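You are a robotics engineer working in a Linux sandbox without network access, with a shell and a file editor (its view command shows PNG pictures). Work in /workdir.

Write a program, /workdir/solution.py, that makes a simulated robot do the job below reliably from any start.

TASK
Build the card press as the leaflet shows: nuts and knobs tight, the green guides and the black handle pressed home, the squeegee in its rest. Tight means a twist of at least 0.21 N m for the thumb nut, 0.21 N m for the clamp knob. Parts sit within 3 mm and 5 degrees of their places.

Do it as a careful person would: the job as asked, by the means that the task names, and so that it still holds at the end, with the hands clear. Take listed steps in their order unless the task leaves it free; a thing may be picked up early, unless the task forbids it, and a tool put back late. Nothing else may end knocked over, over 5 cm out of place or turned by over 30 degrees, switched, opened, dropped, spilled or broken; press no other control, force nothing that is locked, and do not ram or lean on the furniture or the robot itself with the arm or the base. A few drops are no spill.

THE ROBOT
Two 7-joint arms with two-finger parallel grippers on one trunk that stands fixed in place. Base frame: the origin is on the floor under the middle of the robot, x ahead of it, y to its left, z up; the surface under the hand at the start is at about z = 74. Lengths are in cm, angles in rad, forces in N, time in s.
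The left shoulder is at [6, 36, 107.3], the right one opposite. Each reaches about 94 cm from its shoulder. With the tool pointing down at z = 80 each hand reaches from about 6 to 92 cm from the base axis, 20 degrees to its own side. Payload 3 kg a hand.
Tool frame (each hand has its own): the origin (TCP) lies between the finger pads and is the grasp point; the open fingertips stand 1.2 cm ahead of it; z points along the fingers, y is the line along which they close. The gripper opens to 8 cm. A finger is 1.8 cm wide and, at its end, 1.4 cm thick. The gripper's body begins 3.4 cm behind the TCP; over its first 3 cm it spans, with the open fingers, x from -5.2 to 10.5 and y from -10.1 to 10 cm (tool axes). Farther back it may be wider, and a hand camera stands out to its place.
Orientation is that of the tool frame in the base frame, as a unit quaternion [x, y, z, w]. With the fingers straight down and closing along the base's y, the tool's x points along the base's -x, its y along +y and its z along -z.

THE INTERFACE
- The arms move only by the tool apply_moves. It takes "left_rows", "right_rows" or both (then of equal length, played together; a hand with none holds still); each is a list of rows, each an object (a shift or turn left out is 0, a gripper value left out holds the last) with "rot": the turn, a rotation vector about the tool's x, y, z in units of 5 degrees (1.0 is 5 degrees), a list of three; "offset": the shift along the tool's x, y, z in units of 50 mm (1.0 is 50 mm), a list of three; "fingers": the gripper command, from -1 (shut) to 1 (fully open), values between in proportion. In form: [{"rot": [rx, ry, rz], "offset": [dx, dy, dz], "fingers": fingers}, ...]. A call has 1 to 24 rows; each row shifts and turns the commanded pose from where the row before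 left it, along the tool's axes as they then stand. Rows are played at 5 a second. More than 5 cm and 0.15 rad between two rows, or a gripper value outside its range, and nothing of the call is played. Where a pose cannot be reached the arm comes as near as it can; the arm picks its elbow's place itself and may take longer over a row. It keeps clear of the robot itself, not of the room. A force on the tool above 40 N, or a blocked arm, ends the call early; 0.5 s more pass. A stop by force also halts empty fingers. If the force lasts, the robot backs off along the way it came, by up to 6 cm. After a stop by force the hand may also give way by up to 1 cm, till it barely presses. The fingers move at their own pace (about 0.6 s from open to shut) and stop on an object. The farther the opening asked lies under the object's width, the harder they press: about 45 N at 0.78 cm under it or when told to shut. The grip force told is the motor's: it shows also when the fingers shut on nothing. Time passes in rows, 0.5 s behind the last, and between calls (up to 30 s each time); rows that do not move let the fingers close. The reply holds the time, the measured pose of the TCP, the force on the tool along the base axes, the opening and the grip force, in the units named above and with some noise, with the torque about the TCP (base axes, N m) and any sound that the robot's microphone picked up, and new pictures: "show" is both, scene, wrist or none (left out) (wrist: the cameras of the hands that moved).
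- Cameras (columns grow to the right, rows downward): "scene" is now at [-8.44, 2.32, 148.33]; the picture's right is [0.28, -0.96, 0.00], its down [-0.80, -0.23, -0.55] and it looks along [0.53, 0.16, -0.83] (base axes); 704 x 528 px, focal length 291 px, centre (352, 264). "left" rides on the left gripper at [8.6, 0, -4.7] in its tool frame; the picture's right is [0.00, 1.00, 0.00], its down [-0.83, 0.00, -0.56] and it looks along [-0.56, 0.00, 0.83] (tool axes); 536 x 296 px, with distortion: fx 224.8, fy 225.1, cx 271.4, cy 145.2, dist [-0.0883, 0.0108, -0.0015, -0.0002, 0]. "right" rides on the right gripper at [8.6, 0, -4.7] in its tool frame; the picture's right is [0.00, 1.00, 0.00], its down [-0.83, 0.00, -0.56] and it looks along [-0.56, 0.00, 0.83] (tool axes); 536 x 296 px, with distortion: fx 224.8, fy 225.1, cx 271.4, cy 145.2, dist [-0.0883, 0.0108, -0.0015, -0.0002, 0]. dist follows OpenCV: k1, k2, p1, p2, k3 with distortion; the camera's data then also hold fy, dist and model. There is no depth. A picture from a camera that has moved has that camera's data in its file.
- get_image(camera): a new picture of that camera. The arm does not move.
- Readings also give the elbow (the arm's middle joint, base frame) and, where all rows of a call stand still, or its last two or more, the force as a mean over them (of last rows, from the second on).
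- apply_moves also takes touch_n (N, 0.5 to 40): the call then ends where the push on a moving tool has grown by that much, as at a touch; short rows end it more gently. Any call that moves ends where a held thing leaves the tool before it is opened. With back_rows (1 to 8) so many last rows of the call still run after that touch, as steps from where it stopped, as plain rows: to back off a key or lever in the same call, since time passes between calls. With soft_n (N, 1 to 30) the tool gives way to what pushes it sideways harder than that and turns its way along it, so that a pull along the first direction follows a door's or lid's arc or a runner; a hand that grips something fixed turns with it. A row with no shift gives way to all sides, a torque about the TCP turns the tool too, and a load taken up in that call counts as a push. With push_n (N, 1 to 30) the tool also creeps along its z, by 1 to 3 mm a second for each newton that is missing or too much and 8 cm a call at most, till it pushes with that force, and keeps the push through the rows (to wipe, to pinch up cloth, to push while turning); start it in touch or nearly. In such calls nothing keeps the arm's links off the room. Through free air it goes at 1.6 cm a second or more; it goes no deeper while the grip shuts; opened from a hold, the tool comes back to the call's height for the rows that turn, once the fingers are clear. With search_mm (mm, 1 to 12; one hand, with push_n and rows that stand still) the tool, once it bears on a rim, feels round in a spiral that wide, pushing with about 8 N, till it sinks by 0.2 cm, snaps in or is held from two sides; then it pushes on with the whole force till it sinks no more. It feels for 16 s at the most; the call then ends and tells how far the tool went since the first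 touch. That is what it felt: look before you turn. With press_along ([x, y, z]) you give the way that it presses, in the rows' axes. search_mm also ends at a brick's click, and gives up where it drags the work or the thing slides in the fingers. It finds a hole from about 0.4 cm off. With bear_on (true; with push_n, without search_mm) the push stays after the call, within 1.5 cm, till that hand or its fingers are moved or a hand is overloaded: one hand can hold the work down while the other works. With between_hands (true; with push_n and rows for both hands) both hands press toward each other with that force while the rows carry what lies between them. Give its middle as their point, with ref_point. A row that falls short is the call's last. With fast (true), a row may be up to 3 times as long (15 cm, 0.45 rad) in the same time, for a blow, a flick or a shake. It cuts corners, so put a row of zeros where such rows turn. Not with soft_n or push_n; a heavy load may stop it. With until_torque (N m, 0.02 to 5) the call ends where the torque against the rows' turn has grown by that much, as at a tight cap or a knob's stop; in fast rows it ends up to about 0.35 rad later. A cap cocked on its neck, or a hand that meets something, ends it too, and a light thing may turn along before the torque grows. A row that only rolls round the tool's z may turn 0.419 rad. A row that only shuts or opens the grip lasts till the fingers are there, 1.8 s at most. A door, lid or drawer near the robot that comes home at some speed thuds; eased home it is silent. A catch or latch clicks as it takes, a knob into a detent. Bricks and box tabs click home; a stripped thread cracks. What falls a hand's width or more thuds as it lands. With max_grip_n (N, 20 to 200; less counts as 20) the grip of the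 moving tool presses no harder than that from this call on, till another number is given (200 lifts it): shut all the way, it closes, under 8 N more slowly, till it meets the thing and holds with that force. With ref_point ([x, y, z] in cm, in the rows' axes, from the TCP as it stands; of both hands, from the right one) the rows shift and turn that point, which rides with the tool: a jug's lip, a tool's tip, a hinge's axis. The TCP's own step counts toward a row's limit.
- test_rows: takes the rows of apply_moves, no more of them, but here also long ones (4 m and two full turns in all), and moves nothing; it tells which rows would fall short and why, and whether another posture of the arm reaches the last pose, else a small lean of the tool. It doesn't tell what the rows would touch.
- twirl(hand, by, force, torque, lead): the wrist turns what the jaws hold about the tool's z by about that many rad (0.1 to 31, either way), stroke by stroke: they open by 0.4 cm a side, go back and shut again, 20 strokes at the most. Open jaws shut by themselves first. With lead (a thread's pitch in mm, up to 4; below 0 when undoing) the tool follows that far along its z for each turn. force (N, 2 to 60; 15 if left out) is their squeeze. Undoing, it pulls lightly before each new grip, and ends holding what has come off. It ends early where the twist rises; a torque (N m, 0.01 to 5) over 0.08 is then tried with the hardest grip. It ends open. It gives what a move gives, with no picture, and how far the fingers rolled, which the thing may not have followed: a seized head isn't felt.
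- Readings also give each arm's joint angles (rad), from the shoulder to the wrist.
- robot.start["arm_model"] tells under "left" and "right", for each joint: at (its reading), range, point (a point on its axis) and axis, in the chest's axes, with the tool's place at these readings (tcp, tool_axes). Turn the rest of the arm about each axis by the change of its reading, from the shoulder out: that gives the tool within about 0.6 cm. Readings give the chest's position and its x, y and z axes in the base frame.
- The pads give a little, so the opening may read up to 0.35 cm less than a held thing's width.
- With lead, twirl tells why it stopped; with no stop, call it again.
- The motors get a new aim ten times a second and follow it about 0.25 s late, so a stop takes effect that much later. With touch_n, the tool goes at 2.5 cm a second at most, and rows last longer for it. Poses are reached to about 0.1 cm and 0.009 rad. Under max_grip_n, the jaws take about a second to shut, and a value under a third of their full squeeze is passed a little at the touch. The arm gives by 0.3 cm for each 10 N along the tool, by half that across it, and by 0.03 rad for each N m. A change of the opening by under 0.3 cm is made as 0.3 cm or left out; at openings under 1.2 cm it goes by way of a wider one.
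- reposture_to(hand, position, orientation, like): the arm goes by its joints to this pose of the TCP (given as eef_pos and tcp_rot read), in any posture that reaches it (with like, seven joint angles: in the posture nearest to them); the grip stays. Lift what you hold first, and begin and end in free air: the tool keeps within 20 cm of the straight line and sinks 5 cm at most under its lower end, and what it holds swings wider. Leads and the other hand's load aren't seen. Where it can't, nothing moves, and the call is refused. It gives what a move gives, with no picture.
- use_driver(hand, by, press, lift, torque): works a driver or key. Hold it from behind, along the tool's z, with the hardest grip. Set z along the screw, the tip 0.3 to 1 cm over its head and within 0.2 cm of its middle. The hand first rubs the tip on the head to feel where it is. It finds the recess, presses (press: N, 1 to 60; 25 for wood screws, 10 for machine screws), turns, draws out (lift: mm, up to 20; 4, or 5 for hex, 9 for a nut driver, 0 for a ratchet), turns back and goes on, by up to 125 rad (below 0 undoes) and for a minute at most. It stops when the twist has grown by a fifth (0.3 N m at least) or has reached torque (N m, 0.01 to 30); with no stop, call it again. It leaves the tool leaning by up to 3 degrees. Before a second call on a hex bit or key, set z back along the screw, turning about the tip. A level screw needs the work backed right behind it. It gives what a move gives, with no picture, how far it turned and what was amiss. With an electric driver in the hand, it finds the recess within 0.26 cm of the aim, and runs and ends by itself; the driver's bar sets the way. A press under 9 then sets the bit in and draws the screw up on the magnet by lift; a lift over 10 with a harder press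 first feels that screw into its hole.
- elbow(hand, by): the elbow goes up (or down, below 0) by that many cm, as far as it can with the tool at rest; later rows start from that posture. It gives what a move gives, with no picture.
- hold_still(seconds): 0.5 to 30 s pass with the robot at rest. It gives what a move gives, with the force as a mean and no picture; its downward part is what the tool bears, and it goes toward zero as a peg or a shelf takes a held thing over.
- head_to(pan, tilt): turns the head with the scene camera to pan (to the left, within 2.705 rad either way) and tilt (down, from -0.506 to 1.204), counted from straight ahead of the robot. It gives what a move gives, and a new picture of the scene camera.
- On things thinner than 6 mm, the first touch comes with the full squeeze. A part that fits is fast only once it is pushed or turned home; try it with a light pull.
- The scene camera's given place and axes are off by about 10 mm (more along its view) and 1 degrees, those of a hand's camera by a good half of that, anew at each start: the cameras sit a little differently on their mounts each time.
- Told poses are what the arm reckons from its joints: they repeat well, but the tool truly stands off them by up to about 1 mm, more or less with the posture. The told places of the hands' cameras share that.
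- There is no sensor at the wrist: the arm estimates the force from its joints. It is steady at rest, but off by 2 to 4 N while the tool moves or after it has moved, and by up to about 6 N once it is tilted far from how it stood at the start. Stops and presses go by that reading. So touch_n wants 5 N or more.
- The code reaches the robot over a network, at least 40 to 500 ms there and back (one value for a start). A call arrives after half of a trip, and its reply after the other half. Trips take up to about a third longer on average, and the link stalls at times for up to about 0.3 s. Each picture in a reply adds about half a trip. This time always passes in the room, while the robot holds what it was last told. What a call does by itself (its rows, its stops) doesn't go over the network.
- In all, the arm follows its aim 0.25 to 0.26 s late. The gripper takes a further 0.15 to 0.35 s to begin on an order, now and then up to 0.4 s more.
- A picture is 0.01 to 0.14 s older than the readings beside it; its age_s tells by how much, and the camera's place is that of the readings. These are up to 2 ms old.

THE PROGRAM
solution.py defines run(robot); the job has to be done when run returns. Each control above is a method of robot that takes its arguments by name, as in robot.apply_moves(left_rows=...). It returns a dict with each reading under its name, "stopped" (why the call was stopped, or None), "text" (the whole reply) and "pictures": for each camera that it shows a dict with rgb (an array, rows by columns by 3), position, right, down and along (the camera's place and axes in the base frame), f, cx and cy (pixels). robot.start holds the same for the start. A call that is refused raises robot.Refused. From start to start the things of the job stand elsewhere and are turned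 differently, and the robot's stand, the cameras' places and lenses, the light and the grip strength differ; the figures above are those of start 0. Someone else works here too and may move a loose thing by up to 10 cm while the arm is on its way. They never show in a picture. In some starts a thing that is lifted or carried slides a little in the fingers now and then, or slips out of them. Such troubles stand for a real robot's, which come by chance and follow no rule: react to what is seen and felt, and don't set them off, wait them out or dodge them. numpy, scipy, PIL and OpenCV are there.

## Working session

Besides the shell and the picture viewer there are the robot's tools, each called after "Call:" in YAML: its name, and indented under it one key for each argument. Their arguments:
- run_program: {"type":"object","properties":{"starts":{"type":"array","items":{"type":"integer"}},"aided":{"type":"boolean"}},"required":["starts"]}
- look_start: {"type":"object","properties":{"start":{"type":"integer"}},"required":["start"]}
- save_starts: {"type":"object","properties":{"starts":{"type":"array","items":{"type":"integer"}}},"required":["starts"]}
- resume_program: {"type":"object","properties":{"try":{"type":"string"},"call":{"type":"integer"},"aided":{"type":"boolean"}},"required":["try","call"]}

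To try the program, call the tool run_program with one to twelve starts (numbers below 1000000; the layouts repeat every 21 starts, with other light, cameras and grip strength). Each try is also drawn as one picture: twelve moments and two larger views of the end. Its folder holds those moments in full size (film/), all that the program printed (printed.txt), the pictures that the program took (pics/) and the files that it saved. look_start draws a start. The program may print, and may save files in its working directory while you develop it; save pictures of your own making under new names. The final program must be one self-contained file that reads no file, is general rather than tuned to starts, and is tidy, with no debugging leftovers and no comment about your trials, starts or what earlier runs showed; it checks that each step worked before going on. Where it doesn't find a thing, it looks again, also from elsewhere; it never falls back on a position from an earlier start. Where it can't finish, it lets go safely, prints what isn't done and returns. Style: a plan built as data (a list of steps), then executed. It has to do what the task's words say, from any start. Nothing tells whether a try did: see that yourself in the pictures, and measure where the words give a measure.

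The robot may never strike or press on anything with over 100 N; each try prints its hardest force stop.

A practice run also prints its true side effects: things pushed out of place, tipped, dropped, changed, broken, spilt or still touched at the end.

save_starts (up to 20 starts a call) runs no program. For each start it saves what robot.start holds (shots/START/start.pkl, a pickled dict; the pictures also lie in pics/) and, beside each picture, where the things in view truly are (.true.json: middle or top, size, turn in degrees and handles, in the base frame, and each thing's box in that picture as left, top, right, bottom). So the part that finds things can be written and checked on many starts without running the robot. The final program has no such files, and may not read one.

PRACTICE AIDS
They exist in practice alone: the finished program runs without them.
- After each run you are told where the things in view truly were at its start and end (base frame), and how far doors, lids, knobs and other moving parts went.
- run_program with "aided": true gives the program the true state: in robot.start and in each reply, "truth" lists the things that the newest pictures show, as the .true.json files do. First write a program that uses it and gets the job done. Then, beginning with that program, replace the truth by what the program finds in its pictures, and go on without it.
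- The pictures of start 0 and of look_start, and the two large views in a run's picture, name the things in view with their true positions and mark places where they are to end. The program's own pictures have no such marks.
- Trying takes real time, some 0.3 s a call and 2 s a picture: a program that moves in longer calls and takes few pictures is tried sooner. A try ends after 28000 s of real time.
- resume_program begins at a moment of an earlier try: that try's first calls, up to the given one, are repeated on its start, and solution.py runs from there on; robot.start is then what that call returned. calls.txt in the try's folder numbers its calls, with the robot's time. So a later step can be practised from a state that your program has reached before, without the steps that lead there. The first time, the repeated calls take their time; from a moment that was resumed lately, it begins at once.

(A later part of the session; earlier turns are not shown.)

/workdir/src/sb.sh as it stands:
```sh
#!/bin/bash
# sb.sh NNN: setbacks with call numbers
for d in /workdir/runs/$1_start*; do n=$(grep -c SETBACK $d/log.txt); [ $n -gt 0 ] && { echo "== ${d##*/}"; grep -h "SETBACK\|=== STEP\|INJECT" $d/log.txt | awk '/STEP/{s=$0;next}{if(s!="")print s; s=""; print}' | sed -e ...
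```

Call:
run_program:
  starts: [0,2,3,4,5,6,8,15,17,12,7,9]
  aided: true

```text
start 0: the program ran to its end; ended at 2252 s after 1154 calls; force stops 0; side effects: none; picture: runs/018_start0/film.png
truly, at the start (base frame, cm): bearing block middle [66.0, 12.5, 75.4], turned 0.0 degrees; bearing cover middle [51.4, -21.8, 75.0], turned 18.0 degrees; bearing block middle [51.5, -3.0, 75.9], turned -90.0 degrees; bearing cover middle [57.7, -19.7, 75.3], turned -13.0 degrees; hinge beam middle [41.5, 52.0, 77.1], turned -90.0 degrees; small screen middle [59.8, 60.8, 76.3], turned 119.0 degrees; clamp bar middle [61.0, -6.0, 75.3], turned -90.0 degrees; card squeegee middle [35.0, 52.0, 77.8], turned -90.0 degrees; thumb nut middle [50.8, 3.7, 75.6], turned 5.0 degrees; thumb nut middle [32.8, -0.1, 75.6], turned -38.0 degrees; clamp knob middle [37.5, -18.4, 75.8], turned 109.0 degrees; clamp knob middle [48.6, -8.7, 75.8], turned -62.0 degrees; screen guide middle [30.5, 23.3, 75.1], turned -154.0 degrees; screen guide middle [31.2, -22.6, 75.1], turned -159.0 degrees; screen guide middle [66.6, -5.5, 75.1], turned 129.0 degrees; screen guide middle [29.8, -14.5, 75.3], turned -176.0 degrees
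truly, at the end (base frame, cm): bearing block middle [59.0, 33.5, 77.9], turned -90.0 degrees; bearing cover middle [52.8, 7.3, 76.1], turned 176.0 degrees; bearing block middle [59.0, 12.5, 77.9], turned 90.0 degrees; bearing cover middle [58.9, 12.6, 79.3], turned 90.0 degrees; hinge beam middle [56.6, 22.9, 79.1], turned -90.0 degrees; small screen middle [59.8, 60.8, 76.3], turned 119.0 degrees; clamp bar middle [61.0, -6.0, 75.3], turned -90.0 degrees; card squeegee middle [35.0, 52.0, 77.8], turned -90.0 degrees; thumb nut middle [50.8, 3.7, 75.6], turned 5.0 degrees; thumb nut middle [32.8, -0.1, 75.6], turned -38.0 degrees; clamp knob middle [37.5, -18.4, 75.8], turned 109.0 degrees; clamp knob middle [48.6, -8.7, 75.8], turned -62.0 degrees; screen guide middle [30.5, 23.3, 75.1], turned -154.0 degrees; screen guide middle [31.2, -22.6, 75.1], turned -159.0 degrees; screen guide middle [66.6, -5.5, 75.1], turned 129.0 degrees; screen guide middle [29.8, -14.5, 75.3], turned -176.0 degrees
Setback: the injected drop
Setback: a cover is not to be seen
Setback: the cover is not where it was
Setback: a cover is not to be seen
Setback: a cover is not to be seen
Setback: a cover is not to be seen
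Setback: a cover is not to be seen
Setback: a cover is not to be seen
Setback: a cover is not to be seen
Setback: a cover is not to be seen
Not done: cover, nut, nut, guide, guide, guide, guide, screen, bar, knob, knob, handle, squeegee

start 2: the program ran to its end; ended at 2201 s after 996 calls; force stops 0; side effects: none; picture: runs/018_start2/film.png
truly, at the start (base frame, cm): bearing block middle [43.7, -6.8, 75.9], turned -168.0 degrees; bearing cover middle [56.0, -35.8, 74.4], turned -84.0 degrees; bearing block middle [39.9, -16.9, 75.9], turned 171.0 degrees; bearing cover middle [46.5, -25.0, 75.3], turned -90.0 degrees; hinge beam middle [36.5, 42.0, 77.1], turned -90.0 degrees; small screen middle [57.8, 48.6, 76.3], turned -176.0 degrees; clamp bar middle [56.0, -16.0, 75.3], turned -90.0 degrees; card squeegee middle [30.0, 42.0, 77.8], turned -90.0 degrees; thumb nut middle [34.8, -5.7, 75.6], turned 46.0 degrees; thumb nut middle [49.1, -7.5, 75.6], turned 178.0 degrees; clamp knob middle [65.2, -19.3, 74.9], turned -114.0 degrees; clamp knob middle [61.6, -11.8, 74.9], turned 126.0 degrees; screen guide middle [35.2, -11.4, 76.0], turned -2.0 degrees; screen guide middle [32.1, -36.5, 75.1], turned -63.0 degrees; screen guide middle [33.2, -31.2, 75.1], turned -120.0 degrees; screen guide middle [38.5, -31.7, 75.1], turned 152.0 degrees
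truly, at the end (base frame, cm): bearing block middle [53.9, 2.6, 77.9], turned -90.0 degrees; bearing cover middle [53.8, 23.7, 79.3], turned 90.0 degrees; bearing block middle [53.9, 23.7, 77.9], turned 90.0 degrees; bearing cover middle [54.0, 2.7, 79.3], turned -90.0 degrees; hinge beam middle [51.5, 13.0, 79.1], turned -90.0 degrees; small screen middle [57.8, 48.6, 76.3], turned -176.0 degrees; clamp bar middle [56.0, -16.0, 75.3], turned -90.0 degrees; card squeegee middle [30.0, 42.0, 77.8], turned -90.0 degrees; thumb nut middle [55.9, 23.7, 80.5], turned 65.0 degrees; thumb nut middle [56.1, 2.7, 80.5], turned 124.0 degrees; clamp knob middle [65.2, -19.3, 74.9], turned -114.0 degrees; clamp knob middle [61.6, -11.8, 74.9], turned 126.0 degrees; screen guide middle [37.8, 22.9, 77.4], turned 29.0 degrees; screen guide middle [33.8, -22.1, 76.0], turned 135.0 degrees; screen guide middle [33.6, 18.5, 77.4], turned -161.0 degrees; screen guide middle [33.7, 7.5, 77.4], turned 171.0 degrees
Setback: the injected drop
Setback: the injected drop
Setback: the injected drop
Setback: the fingers cannot get at the guide
Setback: the fingers cannot get at the guide
Setback: the fingers cannot get at the guide
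Setback: the fingers cannot get at the guide
Setback: the fingers cannot get at the guide
Setback: the fingers cannot get at the guide
Setback: the fingers cannot get at the guide
Setback: the fingers cannot get at the guide
Setback: the fingers cannot get at the guide
Setback: the fingers cannot get at the guide
Not done: guide, screen, bar, knob, knob, handle, squeegee

start 3: the program ran to its end; ended at 2898 s after 1006 calls; force stops 0; side effects: none; picture: runs/018_start3/film.png
truly, at the start (base frame, cm): bearing block middle [48.6, -7.2, 75.9], turned 168.0 degrees; bearing cover middle [51.5, -19.0, 75.3], turned -90.0 degrees; bearing block middle [55.2, -13.3, 75.9], turned 111.0 degrees; bearing cover middle [46.4, -36.6, 74.4], turned 178.0 degrees; hinge beam middle [41.5, 42.0, 77.1], turned -90.0 degrees; small screen middle [57.8, 46.2, 76.3], turned -97.0 degrees; clamp bar middle [65.1, -36.3, 74.4], turned 159.0 degrees; card squeegee middle [35.0, 42.0, 77.8], turned -90.0 degrees; thumb nut middle [31.0, -5.7, 75.1], turned -15.0 degrees; thumb nut middle [42.9, -5.4, 75.6], turned -17.0 degrees; clamp knob middle [59.9, -23.5, 75.8], turned -177.0 degrees; clamp knob middle [69.7, -17.7, 74.9], turned -15.0 degrees; screen guide middle [55.8, -4.7, 76.0], turned -115.0 degrees; screen guide middle [67.6, -12.5, 75.1], turned 29.0 degrees; screen guide middle [37.1, -29.0, 76.0], turned 127.0 degrees; screen guide middle [71.9, -31.2, 75.1], turned 27.0 degrees
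truly, at the end (base frame, cm): bearing block middle [58.9, 23.5, 77.9], turned 90.0 degrees; bearing cover middle [58.9, 2.5, 79.3], turned 90.0 degrees; bearing block middle [58.9, 2.4, 77.9], turned 90.0 degrees; bearing cover middle [59.0, 23.5, 79.3], turned -90.0 degrees; hinge beam middle [56.5, 12.9, 79.1], turned -90.0 degrees; small screen middle [47.6, 12.9, 78.7], turned -90.0 degrees; clamp bar middle [56.3, 13.0, 79.3], turned 90.0 degrees; card squeegee middle [35.4, 13.0, 79.8], turned 90.0 degrees; thumb nut middle [61.0, 2.5, 80.5], turned -44.0 degrees; thumb nut middle [61.1, 23.5, 80.5], turned -119.0 degrees; clamp knob middle [56.4, 7.4, 80.7], turned 76.0 degrees; clamp knob middle [56.3, 18.4, 80.7], turned -76.0 degrees; screen guide middle [38.7, 7.5, 77.4], turned 7.0 degrees; screen guide middle [42.9, 3.2, 77.4], turned 155.0 degrees; screen guide middle [38.7, 18.5, 77.4], turned -102.0 degrees; screen guide middle [43.0, 22.8, 77.4], turned 8.0 degrees
Setback: the injected drop
Setback: the injected drop
Setback: the injected drop
Setback: the injected drop
Setback: the injected drop
Setback: the nut is not where it was
Setback: the injected drop
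The card press is built.

start 4: the program ran to its end; ended at 3008 s after 1201 calls; force stops 0; side effects: none; picture: runs/018_start4/film.png
truly, at the start (base frame, cm): bearing block middle [61.5, 3.0, 75.9], turned -90.0 degrees; bearing cover middle [70.9, -18.7, 75.3], turned 176.0 degrees; bearing block middle [63.5, -3.4, 75.9], turned 164.0 degrees; bearing cover middle [55.2, -25.5, 74.4], turned -72.0 degrees; hinge beam middle [52.1, 57.2, 77.1], turned 93.0 degrees; small screen middle [71.2, 56.7, 76.3], turned -171.0 degrees; clamp bar middle [76.8, -4.2, 75.2], turned 170.0 degrees; card squeegee middle [45.0, 52.0, 77.8], turned -90.0 degrees; thumb nut middle [53.0, 5.0, 75.6], turned -90.0 degrees; thumb nut middle [56.9, -1.0, 75.6], turned -92.0 degrees; clamp knob middle [54.6, -10.4, 75.8], turned 49.0 degrees; clamp knob middle [65.4, -19.2, 75.8], turned 158.0 degrees; screen guide middle [39.8, 24.7, 75.1], turned -138.0 degrees; screen guide middle [42.9, -2.2, 76.2], turned 1.0 degrees; screen guide middle [61.8, -10.9, 76.0], turned 115.0 degrees; screen guide middle [77.9, -18.5, 75.1], turned 10.0 degrees
truly, at the end (base frame, cm): bearing block middle [68.9, 12.4, 77.9], turned 90.0 degrees; bearing cover middle [68.8, 12.4, 79.3], turned -90.0 degrees; bearing block middle [69.0, 33.4, 77.9], turned -90.0 degrees; bearing cover middle [69.0, 33.4, 79.3], turned -90.0 degrees; hinge beam middle [66.5, 22.8, 79.1], turned -90.0 degrees; small screen middle [57.5, 22.9, 78.7], turned -90.0 degrees; clamp bar middle [66.2, 22.8, 79.3], turned -90.0 degrees; card squeegee middle [45.4, 23.1, 79.8], turned 90.0 degrees; thumb nut middle [71.0, 33.4, 80.5], turned -103.0 degrees; thumb nut middle [70.9, 12.4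, 80.5], turned -55.0 degrees; clamp knob middle [66.3, 17.3, 80.7], turned -152.0 degrees; clamp knob middle [66.3, 28.3, 80.7], turned -83.0 degrees; screen guide middle [52.8, 13.2, 77.4], turned 129.0 degrees; screen guide middle [52.9, 32.8, 77.4], turned 156.0 degrees; screen guide middle [48.7, 28.5, 77.4], turned -180.0 degrees; screen guide middle [48.7, 17.5, 77.4], turned 14.0 degrees
Setback: the injected drop
Setback: the injected drop
Setback: the injected drop
Setback: the injected drop
Setback: the screen does not go in
Setback: the injected drop
Setback: a bar is not to be seen
Setback: a bar is not to be seen
Setback: the injected drop
The card press is built.

start 5: the program ran to its end; ended at 2577 s after 965 calls; force stops 0; side effects: none; picture: runs/018_start5/film.png
truly, at the start (base frame, cm): bearing block middle [53.0, 4.1, 75.9], turned -4.0 degrees; bearing cover middle [51.0, -4.2, 75.3], turned 143.0 degrees; bearing block middle [55.0, -21.6, 75.6], turned 15.0 degrees; bearing cover middle [39.8, -12.2, 75.3], turned -179.0 degrees; hinge beam middle [41.5, 52.0, 77.1], turned -90.0 degrees; small screen middle [58.9, 61.0, 76.3], turned 56.0 degrees; clamp bar middle [71.7, -6.6, 74.9], turned -143.0 degrees; card squeegee middle [33.0, 51.5, 77.6], turned 95.0 degrees; thumb nut middle [30.5, 1.0, 75.3], turned -97.0 degrees; thumb nut middle [43.0, -0.5, 75.6], turned -90.0 degrees; clamp knob middle [48.0, -18.1, 75.8], turned 3.0 degrees; clamp knob middle [36.9, -21.0, 75.3], turned -120.0 degrees; screen guide middle [29.9, 13.2, 75.1], turned -123.0 degrees; screen guide middle [33.3, -14.4, 76.0], turned -169.0 degrees; screen guide middle [30.3, -16.3, 75.1], turned 138.0 degrees; screen guide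 middle [42.8, -23.0, 75.1], turned 134.0 degrees
truly, at the end (base frame, cm): bearing block middle [58.9, 33.4, 77.9], turned 90.0 degrees; bearing cover middle [58.8, 12.4, 79.3], turned 90.0 degrees; bearing block middle [58.8, 12.4, 77.9], turned 90.0 degrees; bearing cover middle [59.0, 33.3, 79.3], turned -90.0 degrees; hinge beam middle [56.5, 22.8, 79.1], turned -90.0 degrees; small screen middle [47.5, 22.9, 78.7], turned -91.0 degrees; clamp bar middle [56.3, 22.8, 79.3], turned -90.0 degrees; card squeegee middle [35.3, 23.0, 79.8], turned -91.0 degrees; thumb nut middle [61.0, 33.3, 80.5], turned 137.0 degrees; thumb nut middle [60.9, 12.3, 80.5], turned -112.0 degrees; clamp knob middle [56.3, 17.3, 80.7], turned -18.0 degrees; clamp knob middle [56.4, 28.3, 80.7], turned -62.0 degrees; screen guide middle [38.7, 28.5, 77.4], turned -162.0 degrees; screen guide middle [42.8, 13.1, 77.4], turned -173.0 degrees; screen guide middle [38.6, 17.5, 77.4], turned 147.0 degrees; screen guide middle [42.9, 32.7, 77.4], turned 131.0 degrees
Setback: the injected drop
Setback: the injected drop
Setback: the injected drop
Setback: the injected drop
Setback: the injected drop
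Setback: the injected drop
The card press is built.

start 6: the program ran to its end; ended at 2711 s after 833 calls; force stops 0; side effects: none; picture: runs/018_start6/film.png
truly, at the start (base frame, cm): bearing block middle [53.3, 1.7, 75.9], turned 87.0 degrees; bearing cover middle [47.7, -16.6, 75.3], turned -16.0 degrees; bearing block middle [41.1, -27.3, 75.0], turned -80.0 degrees; bearing cover middle [28.5, -26.1, 75.1], turned -28.0 degrees; hinge beam middle [36.5, 47.0, 77.1], turned -90.0 degrees; small screen middle [51.0, 47.0, 76.3], turned -90.0 degrees; clamp bar middle [60.5, -11.9, 75.3], turned -143.0 degrees; card squeegee middle [30.0, 47.0, 77.8], turned -90.0 degrees; thumb nut middle [26.1, -5.0, 74.9], turned 111.0 degrees; thumb nut middle [42.6, -6.1, 75.6], turned -101.0 degrees; clamp knob middle [37.0, -14.5, 75.8], turned 53.0 degrees; clamp knob middle [47.6, -26.8, 75.3], turned -5.0 degrees; screen guide middle [25.1, 2.6, 75.3], turned 130.0 degrees; screen guide middle [28.1, -14.9, 76.0], turned 167.0 degrees; screen guide middle [48.6, -9.8, 76.0], turned 16.0 degrees; screen guide middle [31.0, -19.7, 76.8], turned -90.0 degrees
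truly, at the end (base frame, cm): bearing block middle [53.8, 7.5, 77.9], turned 90.0 degrees; bearing cover middle [53.8, 7.5, 79.3], turned -90.0 degrees; bearing block middle [53.7, 28.4, 77.9], turned -90.0 degrees; bearing cover middle [53.8, 28.5, 79.3], turned -90.0 degrees; hinge beam middle [51.3, 17.9, 79.1], turned -90.0 degrees; small screen middle [42.3, 18.0, 78.7], turned -90.0 degrees; clamp bar middle [51.1, 17.8, 79.3], turned -90.0 degrees; card squeegee middle [30.2, 18.1, 79.8], turned 90.0 degrees; thumb nut middle [55.9, 28.5, 80.5], turned -113.0 degrees; thumb nut middle [55.8, 7.5, 80.5], turned -93.0 degrees; clamp knob middle [51.1, 23.4, 80.7], turned -160.0 degrees; clamp knob middle [51.1, 12.4, 80.7], turned 113.0 degrees; screen guide middle [33.6, 23.5, 77.4], turned 85.0 degrees; screen guide middle [37.7, 8.2, 77.4], turned -145.0 degrees; screen guide middle [33.5, 12.5, 77.4], turned 78.0 degrees; screen guide middle [37.8, 27.8, 77.4], turned -148.0 degrees
Setback: the injected drop
Setback: the injected drop
Setback: the injected drop
Setback: the injected drop
The card press is built.

start 8: the program ran to its end; ended at 3268 s after 1260 calls; force stops 0; side effects: none; picture: runs/018_start8/film.png
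truly, at the start (base frame, cm): bearing block middle [71.5, 3.0, 75.9], turned -90.0 degrees; bearing cover middle [51.9, -14.9, 75.3], turned -143.0 degrees; bearing block middle [90.8, -10.0, 75.0], turned 71.0 degrees; bearing cover middle [64.2, -18.0, 75.3], turned 109.0 degrees; hinge beam middle [64.5, 52.8, 77.1], turned 81.0 degrees; small screen middle [82.6, 58.1, 76.3], turned -38.0 degrees; clamp bar middle [81.0, -6.0, 75.3], turned -90.0 degrees; card squeegee middle [52.1, 49.5, 77.6], turned 84.0 degrees; thumb nut middle [76.0, -1.8, 75.6], turned 178.0 degrees; thumb nut middle [63.0, -0.5, 75.6], turned -90.0 degrees; clamp knob middle [74.6, -26.5, 74.9], turned -56.0 degrees; clamp knob middle [68.9, -24.9, 74.9], turned -147.0 degrees; screen guide middle [62.5, 4.7, 76.0], turned -84.0 degrees; screen guide middle [69.5, -4.2, 76.0], turned 120.0 degrees; screen guide middle [60.7, -11.8, 76.0], turned -155.0 degrees; screen guide middle [55.3, -24.7, 75.1], turned -138.0 degrees
truly, at the end (base frame, cm): bearing block middle [78.9, 12.4, 77.9], turned -90.0 degrees; bearing cover middle [78.8, 33.5, 79.3], turned -90.0 degrees; bearing block middle [78.9, 33.5, 77.9], turned -90.0 degrees; bearing cover middle [78.9, 12.5, 79.3], turned 90.0 degrees; hinge beam middle [76.5, 22.9, 79.1], turned -90.0 degrees; small screen middle [67.5, 22.9, 78.7], turned -90.0 degrees; clamp bar middle [76.3, 23.0, 79.3], turned -90.0 degrees; card squeegee middle [55.4, 23.1, 79.8], turned -90.0 degrees; thumb nut middle [81.0, 33.5, 80.5], turned 45.0 degrees; thumb nut middle [81.0, 12.5, 80.5], turned 89.0 degrees; clamp knob middle [76.3, 17.4, 80.7], turned -22.0 degrees; clamp knob middle [76.3, 28.4, 80.7], turned 73.0 degrees; screen guide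 middle [58.7, 28.5, 77.4], turned -175.0 degrees; screen guide middle [58.7, 17.5, 77.4], turned 10.0 degrees; screen guide middle [62.9, 32.8, 77.4], turned 171.0 degrees; screen guide middle [62.9, 13.2, 77.4], turned -154.0 degrees
Setback: the injected drop
Setback: the injected drop
Setback: the injected drop
Setback: the injected drop
Setback: the right hand did not get there: stopped in row 4 (right hand): the held thing left the tool; the commanded pose is now the measured one
Setback: the injected drop
Setback: the injected drop
Setback: the injected drop
Setback: the injected drop
Setback: the injected drop
The card press is built.

start 15: the program ran to its end; ended at 2347 s after 775 calls; force stops 0; side effects: none; picture: runs/018_start15/film.png
truly, at the start (base frame, cm): bearing block middle [53.8, 4.7, 75.9], turned -67.0 degrees; bearing cover middle [65.4, -19.8, 75.3], turned -45.0 degrees; bearing block middle [47.6, -12.0, 75.9], turned 123.0 degrees; bearing cover middle [56.9, -20.1, 75.3], turned 139.0 degrees; hinge beam middle [48.5, 53.7, 77.1], turned 121.0 degrees; small screen middle [68.3, 55.8, 76.3], turned -6.0 degrees; clamp bar middle [66.0, -6.0, 75.3], turned -90.0 degrees; card squeegee middle [34.6, 46.0, 76.7], turned -87.0 degrees; thumb nut middle [38.3, -1.9, 75.6], turned 160.0 degrees; thumb nut middle [65.0, 6.0, 75.6], turned -172.0 degrees; clamp knob middle [37.2, -13.7, 75.8], turned -78.0 degrees; clamp knob middle [57.2, -7.5, 75.8], turned 25.0 degrees; screen guide middle [35.6, 5.4, 75.1], turned 158.0 degrees; screen guide middle [50.9, -26.1, 75.1], turned -39.0 degrees; screen guide middle [48.1, -5.7, 76.0], turned 147.0 degrees; screen guide middle [34.6, -24.6, 75.1], turned 122.0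 degrees
truly, at the end (base frame, cm): bearing block middle [63.9, 12.3, 77.9], turned -90.0 degrees; bearing cover middle [63.9, 12.4, 79.3], turned -90.0 degrees; bearing block middle [63.9, 33.4, 77.9], turned 90.0 degrees; bearing cover middle [64.0, 33.4, 79.3], turned 90.0 degrees; hinge beam middle [61.5, 22.8, 79.1], turned -90.0 degrees; small screen middle [52.5, 23.0, 78.7], turned -91.0 degrees; clamp bar middle [61.3, 22.7, 79.3], turned -91.0 degrees; card squeegee middle [40.4, 23.0, 79.8], turned -90.0 degrees; thumb nut middle [66.1, 33.4, 80.5], turned -40.0 degrees; thumb nut middle [66.0, 12.4, 80.5], turned -169.0 degrees; clamp knob middle [61.3, 17.3, 80.7], turned -7.0 degrees; clamp knob middle [61.4, 28.3, 80.7], turned 17.0 degrees; screen guide middle [47.9, 13.2, 77.4], turned -120.0 degrees; screen guide middle [48.0, 32.8, 77.4], turned -9.0 degrees; screen guide middle [43.7, 17.5, 77.4], turned 1.0 degrees; screen guide middle [43.8, 28.5, 77.4], turned 160.0 degrees
Setback: the injected drop
Setback: the fingers met something on the way to the cover
Setback: the injected drop
Setback: the injected drop
The card press is built.

start 17: the program ran to its end; ended at 3334 s after 1250 calls; force stops 0; side effects: none; picture: runs/018_start17/film.png
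truly, at the start (base frame, cm): bearing block middle [71.8, 10.3, 75.4], turned -8.0 degrees; bearing cover middle [50.6, -26.9, 74.9], turned -107.0 degrees; bearing block middle [56.5, -8.0, 75.9], turned -90.0 degrees; bearing cover middle [56.6, -16.2, 75.3], turned -19.0 degrees; hinge beam middle [46.1, 48.7, 77.1], turned -92.0 degrees; small screen middle [62.0, 50.4, 76.3], turned -170.0 degrees; clamp bar middle [69.3, -20.4, 75.3], turned -72.0 degrees; card squeegee middle [40.0, 47.0, 77.8], turned -90.0 degrees; thumb nut middle [37.9, -3.8, 75.6], turned -76.0 degrees; thumb nut middle [45.5, -5.1, 75.6], turned -99.0 degrees; clamp knob middle [34.9, -10.7, 74.9], turned 152.0 degrees; clamp knob middle [39.2, -25.9, 75.2], turned 120.0 degrees; screen guide middle [68.1, -4.1, 76.0], turned -5.0 degrees; screen guide middle [49.5, -12.0, 76.0], turned -76.0 degrees; screen guide middle [59.5, -26.7, 75.1], turned -12.0 degrees; screen guide middle [37.6, -21.2, 76.0], turned -87.0 degrees
truly, at the end (base frame, cm): bearing block middle [64.0, 28.4, 77.9], turned -90.0 degrees; bearing cover middle [64.0, 28.3, 79.3], turned -90.0 degrees; bearing block middle [63.9, 7.5, 77.9], turned -90.0 degrees; bearing cover middle [63.8, 7.4, 79.3], turned 90.0 degrees; hinge beam middle [61.6, 17.9, 79.1], turned -90.0 degrees; small screen middle [52.5, 18.0, 78.7], turned -90.0 degrees; clamp bar middle [61.3, 17.9, 79.3], turned -90.0 degrees; card squeegee middle [40.4, 17.9, 79.8], turned 90.0 degrees; thumb nut middle [66.1, 28.4, 80.5], turned 90.0 degrees; thumb nut middle [65.9, 7.4, 80.5], turned 43.0 degrees; clamp knob middle [61.3, 12.4, 80.7], turned -81.0 degrees; clamp knob middle [61.4, 23.4, 80.7], turned 173.0 degrees; screen guide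 middle [47.9, 8.2, 77.4], turned -53.0 degrees; screen guide middle [48.0, 27.8, 77.4], turned 142.0 degrees; screen guide middle [43.7, 12.5, 77.4], turned 32.0 degrees; lifting handle middle [45.5, 18.1, 80.2], turned 61.0 degrees
Setback: the injected drop
Setback: the right hand did not get there: stopped in row 6 (right hand): the held thing left the tool; the commanded pose is now the measured one
Setback: the injected drop
Setback: the knob does not go in
Setback: a handle is not to be seen
Setback: a handle is not to be seen
Setback: a handle is not to be seen
Setback: the injected drop
The card press is built.

start 12: the program ran to its end; ended at 1852 s after 749 calls; force stops 0; side effects: none; picture: runs/018_start12/film.png
truly, at the start (base frame, cm): bearing block middle [46.5, -7.0, 75.9], turned -90.0 degrees; bearing cover middle [45.9, -13.1, 75.3], turned -1.0 degrees; bearing block middle [74.5, -13.0, 75.0], turned 35.0 degrees; bearing cover middle [47.9, -22.0, 75.3], turned 95.0 degrees; hinge beam middle [36.5, 42.0, 77.1], turned -90.0 degrees; small screen middle [53.0, 48.4, 76.3], turned 24.0 degrees; clamp bar middle [56.0, -16.0, 75.3], turned -90.0 degrees; card squeegee middle [25.5, 45.5, 76.8], turned 103.0 degrees; thumb nut middle [54.2, -3.7, 75.6], turned 176.0 degrees; thumb nut middle [39.7, -3.6, 75.6], turned 75.0 degrees; clamp knob middle [28.1, -12.2, 75.8], turned 121.0 degrees; clamp knob middle [29.7, -35.0, 74.9], turned -128.0 degrees; screen guide middle [28.7, -3.7, 76.0], turned 157.0 degrees; screen guide middle [39.8, -31.4, 75.4], turned -66.0 degrees; screen guide middle [40.1, -38.0, 75.1], turned -117.0 degrees; screen guide middle [52.1, -32.7, 75.1], turned -131.0 degrees
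truly, at the end (base frame, cm): bearing block middle [54.0, 2.8, 77.9], turned -90.0 degrees; bearing cover middle [46.7, -5.4, 76.1], turned -1.0 degrees; bearing block middle [53.9, 23.9, 77.9], turned -89.0 degrees; bearing cover middle [54.1, 2.9, 79.3], turned -90.0 degrees; hinge beam middle [51.5, 13.4, 79.1], turned -90.0 degrees; small screen middle [53.1, 48.5, 76.3], turned 24.0 degrees; clamp bar middle [56.0, -16.0, 75.3], turned -90.0 degrees; card squeegee middle [25.5, 45.5, 76.8], turned 103.0 degrees; thumb nut middle [54.2, -3.7, 75.6], turned 175.0 degrees; thumb nut middle [39.7, -3.6, 75.6], turned 75.0 degrees; clamp knob middle [28.1, -12.2, 75.8], turned 121.0 degrees; clamp knob middle [29.7, -35.0, 74.9], turned -128.0 degrees; screen guide middle [28.7, -3.7, 76.0], turned 157.0 degrees; screen guide middle [39.9, -31.4, 75.3], turned -36.0 degrees; screen guide middle [40.1, -38.0, 75.1], turned -117.0 degrees; screen guide middle [52.1, -32.7, 75.1], turned -131.0 degrees
Setback: the injected drop
Setback: the injected drop
Setback: the cover is not where it was
Setback: the cover is not where it was
Setback: the cover is not where it was
Setback: the cover is not where it was
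Setback: the cover is not where it was
Setback: the cover is not where it was
Setback: the cover is not where it was
Setback: the cover is not where it was
Setback: the cover is not where it was
Setback: the cover is not where it was
Not done: cover, nut, nut, guide, guide, guide, guide, screen, bar, knob, knob, handle, squeegee

start 7: the program ran to its end; ended at 3089 s after 1171 calls; force stops 0; side effects: none; picture: runs/018_start7/film.png
truly, at the start (base frame, cm): bearing block middle [49.8, 6.1, 75.9], turned 80.0 degrees; bearing cover middle [41.9, -27.9, 74.4], turned 14.0 degrees; bearing block middle [69.1, -3.5, 75.0], turned 60.0 degrees; bearing cover middle [60.4, -20.4, 75.2], turned -53.0 degrees; hinge beam middle [41.5, 52.0, 77.1], turned -90.0 degrees; small screen middle [58.4, 56.4, 76.3], turned 163.0 degrees; clamp bar middle [61.0, -6.0, 75.3], turned -90.0 degrees; card squeegee middle [35.0, 52.0, 77.8], turned -90.0 degrees; thumb nut middle [60.7, 5.8, 75.6], turned -110.0 degrees; thumb nut middle [43.0, -0.5, 75.6], turned -90.0 degrees; clamp knob middle [51.6, -4.4, 75.8], turned -45.0 degrees; clamp knob middle [67.8, -17.3, 74.9], turned -139.0 degrees; screen guide middle [32.8, 3.3, 76.0], turned -79.0 degrees; screen guide middle [51.5, -23.7, 75.1], turned 155.0 degrees; screen guide middle [39.1, -4.7, 76.2], turned -54.0 degrees; screen guide middle [29.9, -5.2, 75.1], turned -93.0 degrees
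truly, at the end (base frame, cm): bearing block middle [58.8, 12.4, 77.9], turned 90.0 degrees; bearing cover middle [58.7, 12.3, 79.3], turned 90.0 degrees; bearing block middle [58.9, 33.4, 77.9], turned -90.0 degrees; bearing cover middle [58.8, 33.3, 79.3], turned 90.0 degrees; hinge beam middle [56.5, 22.9, 79.1], turned -90.0 degrees; small screen middle [47.5, 22.9, 78.7], turned -91.0 degrees; clamp bar middle [56.2, 22.9, 79.3], turned -90.0 degrees; card squeegee middle [35.4, 23.1, 79.8], turned 90.0 degrees; thumb nut middle [60.8, 12.3, 80.5], turned 107.0 degrees; thumb nut middle [61.0, 33.3, 80.5], turned -18.0 degrees; clamp knob middle [56.3, 17.4, 80.7], turned -83.0 degrees; clamp knob middle [56.3, 28.4, 80.7], turned 63.0 degrees; screen guide middle [42.7, 13.1, 77.4], turned 2.0 degrees; screen guide middle [38.6, 17.5, 77.4], turned -169.0 degrees; screen guide middle [42.9, 32.7, 77.4], turned 60.0 degrees; screen guide middle [38.6, 28.5, 77.4], turned -49.0 degrees
Setback: the beam is not in the fingers
Setback: the injected drop
Setback: the injected drop
Setback: the nut does not lie as it seemed to
Setback: the injected drop
Setback: the screen is not in the fingers
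Setback: the injected drop
Setback: the injected drop
Setback: the bar does not lie as it seemed to
Setback: the injected drop
The card press is built.

start 9: the program did not end by itself; ended at 1209 s after 542 calls; force stops 0; side effects: none; picture: runs/018_start9/film.png
truly, at the start (base frame, cm): bearing block middle [46.8, 5.6, 75.9], turned -60.0 degrees; bearing cover middle [63.5, -15.5, 74.4], turned 142.0 degrees; bearing block middle [52.3, -26.0, 75.0], turned -21.0 degrees; bearing cover middle [65.6, -4.9, 74.4], turned 164.0 degrees; hinge beam middle [36.5, 52.0, 77.1], turned -90.0 degrees; small screen middle [56.1, 58.0, 76.3], turned -21.0 degrees; clamp bar middle [56.0, -6.0, 75.3], turned -90.0 degrees; card squeegee middle [30.0, 52.0, 77.8], turned -90.0 degrees; thumb nut middle [38.0, 5.0, 75.6], turned -90.0 degrees; thumb nut middle [36.3, -0.2, 75.6], turned -53.0 degrees; clamp knob middle [39.0, -11.8, 75.8], turned -61.0 degrees; clamp knob middle [47.9, -16.5, 75.8], turned -30.0 degrees; screen guide middle [62.1, 5.1, 75.3], turned 4.0 degrees; screen guide middle [25.5, -14.6, 75.3], turned -124.0 degrees; screen guide middle [31.7, -25.3, 75.1], turned -109.0 degrees; screen guide middle [25.3, -0.6, 75.1], turned 92.0 degrees
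truly, at the end (base frame, cm): bearing block middle [54.0, 12.6, 77.9], turned 90.0 degrees; bearing cover middle [53.9, 12.4, 79.3], turned 90.0 degrees; bearing block middle [54.0, 33.4, 77.9], turned 90.0 degrees; bearing cover middle [52.4, 8.6, 76.1], turned -7.0 degrees; hinge beam middle [51.6, 23.0, 79.1], turned -90.0 degrees; small screen middle [56.1, 58.0, 76.3], turned -21.0 degrees; clamp bar middle [56.0, -6.0, 75.3], turned -90.0 degrees; card squeegee middle [30.0, 52.0, 77.8], turned -90.0 degrees; thumb nut middle [38.0, 5.0, 75.6], turned -90.0 degrees; thumb nut middle [36.3, -0.2, 75.6], turned -53.0 degrees; clamp knob middle [39.0, -11.8, 75.8], turned -61.0 degrees; clamp knob middle [47.9, -16.5, 75.8], turned -30.0 degrees; screen guide middle [62.1, 5.1, 75.3], turned 4.0 degrees; screen guide middle [25.5, -14.6, 75.3], turned -124.0 degrees; screen guide middle [31.7, -25.3, 75.1], turned -109.0 degrees; screen guide middle [25.3, -0.6, 75.1], turned 92.0 degrees
Setback: the injected drop
Setback: the injected drop
Setback: the injected drop
Setback: the cover is not where it was
Setback: the cover is not where it was
Setback: the fingers cannot get at the cover
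```

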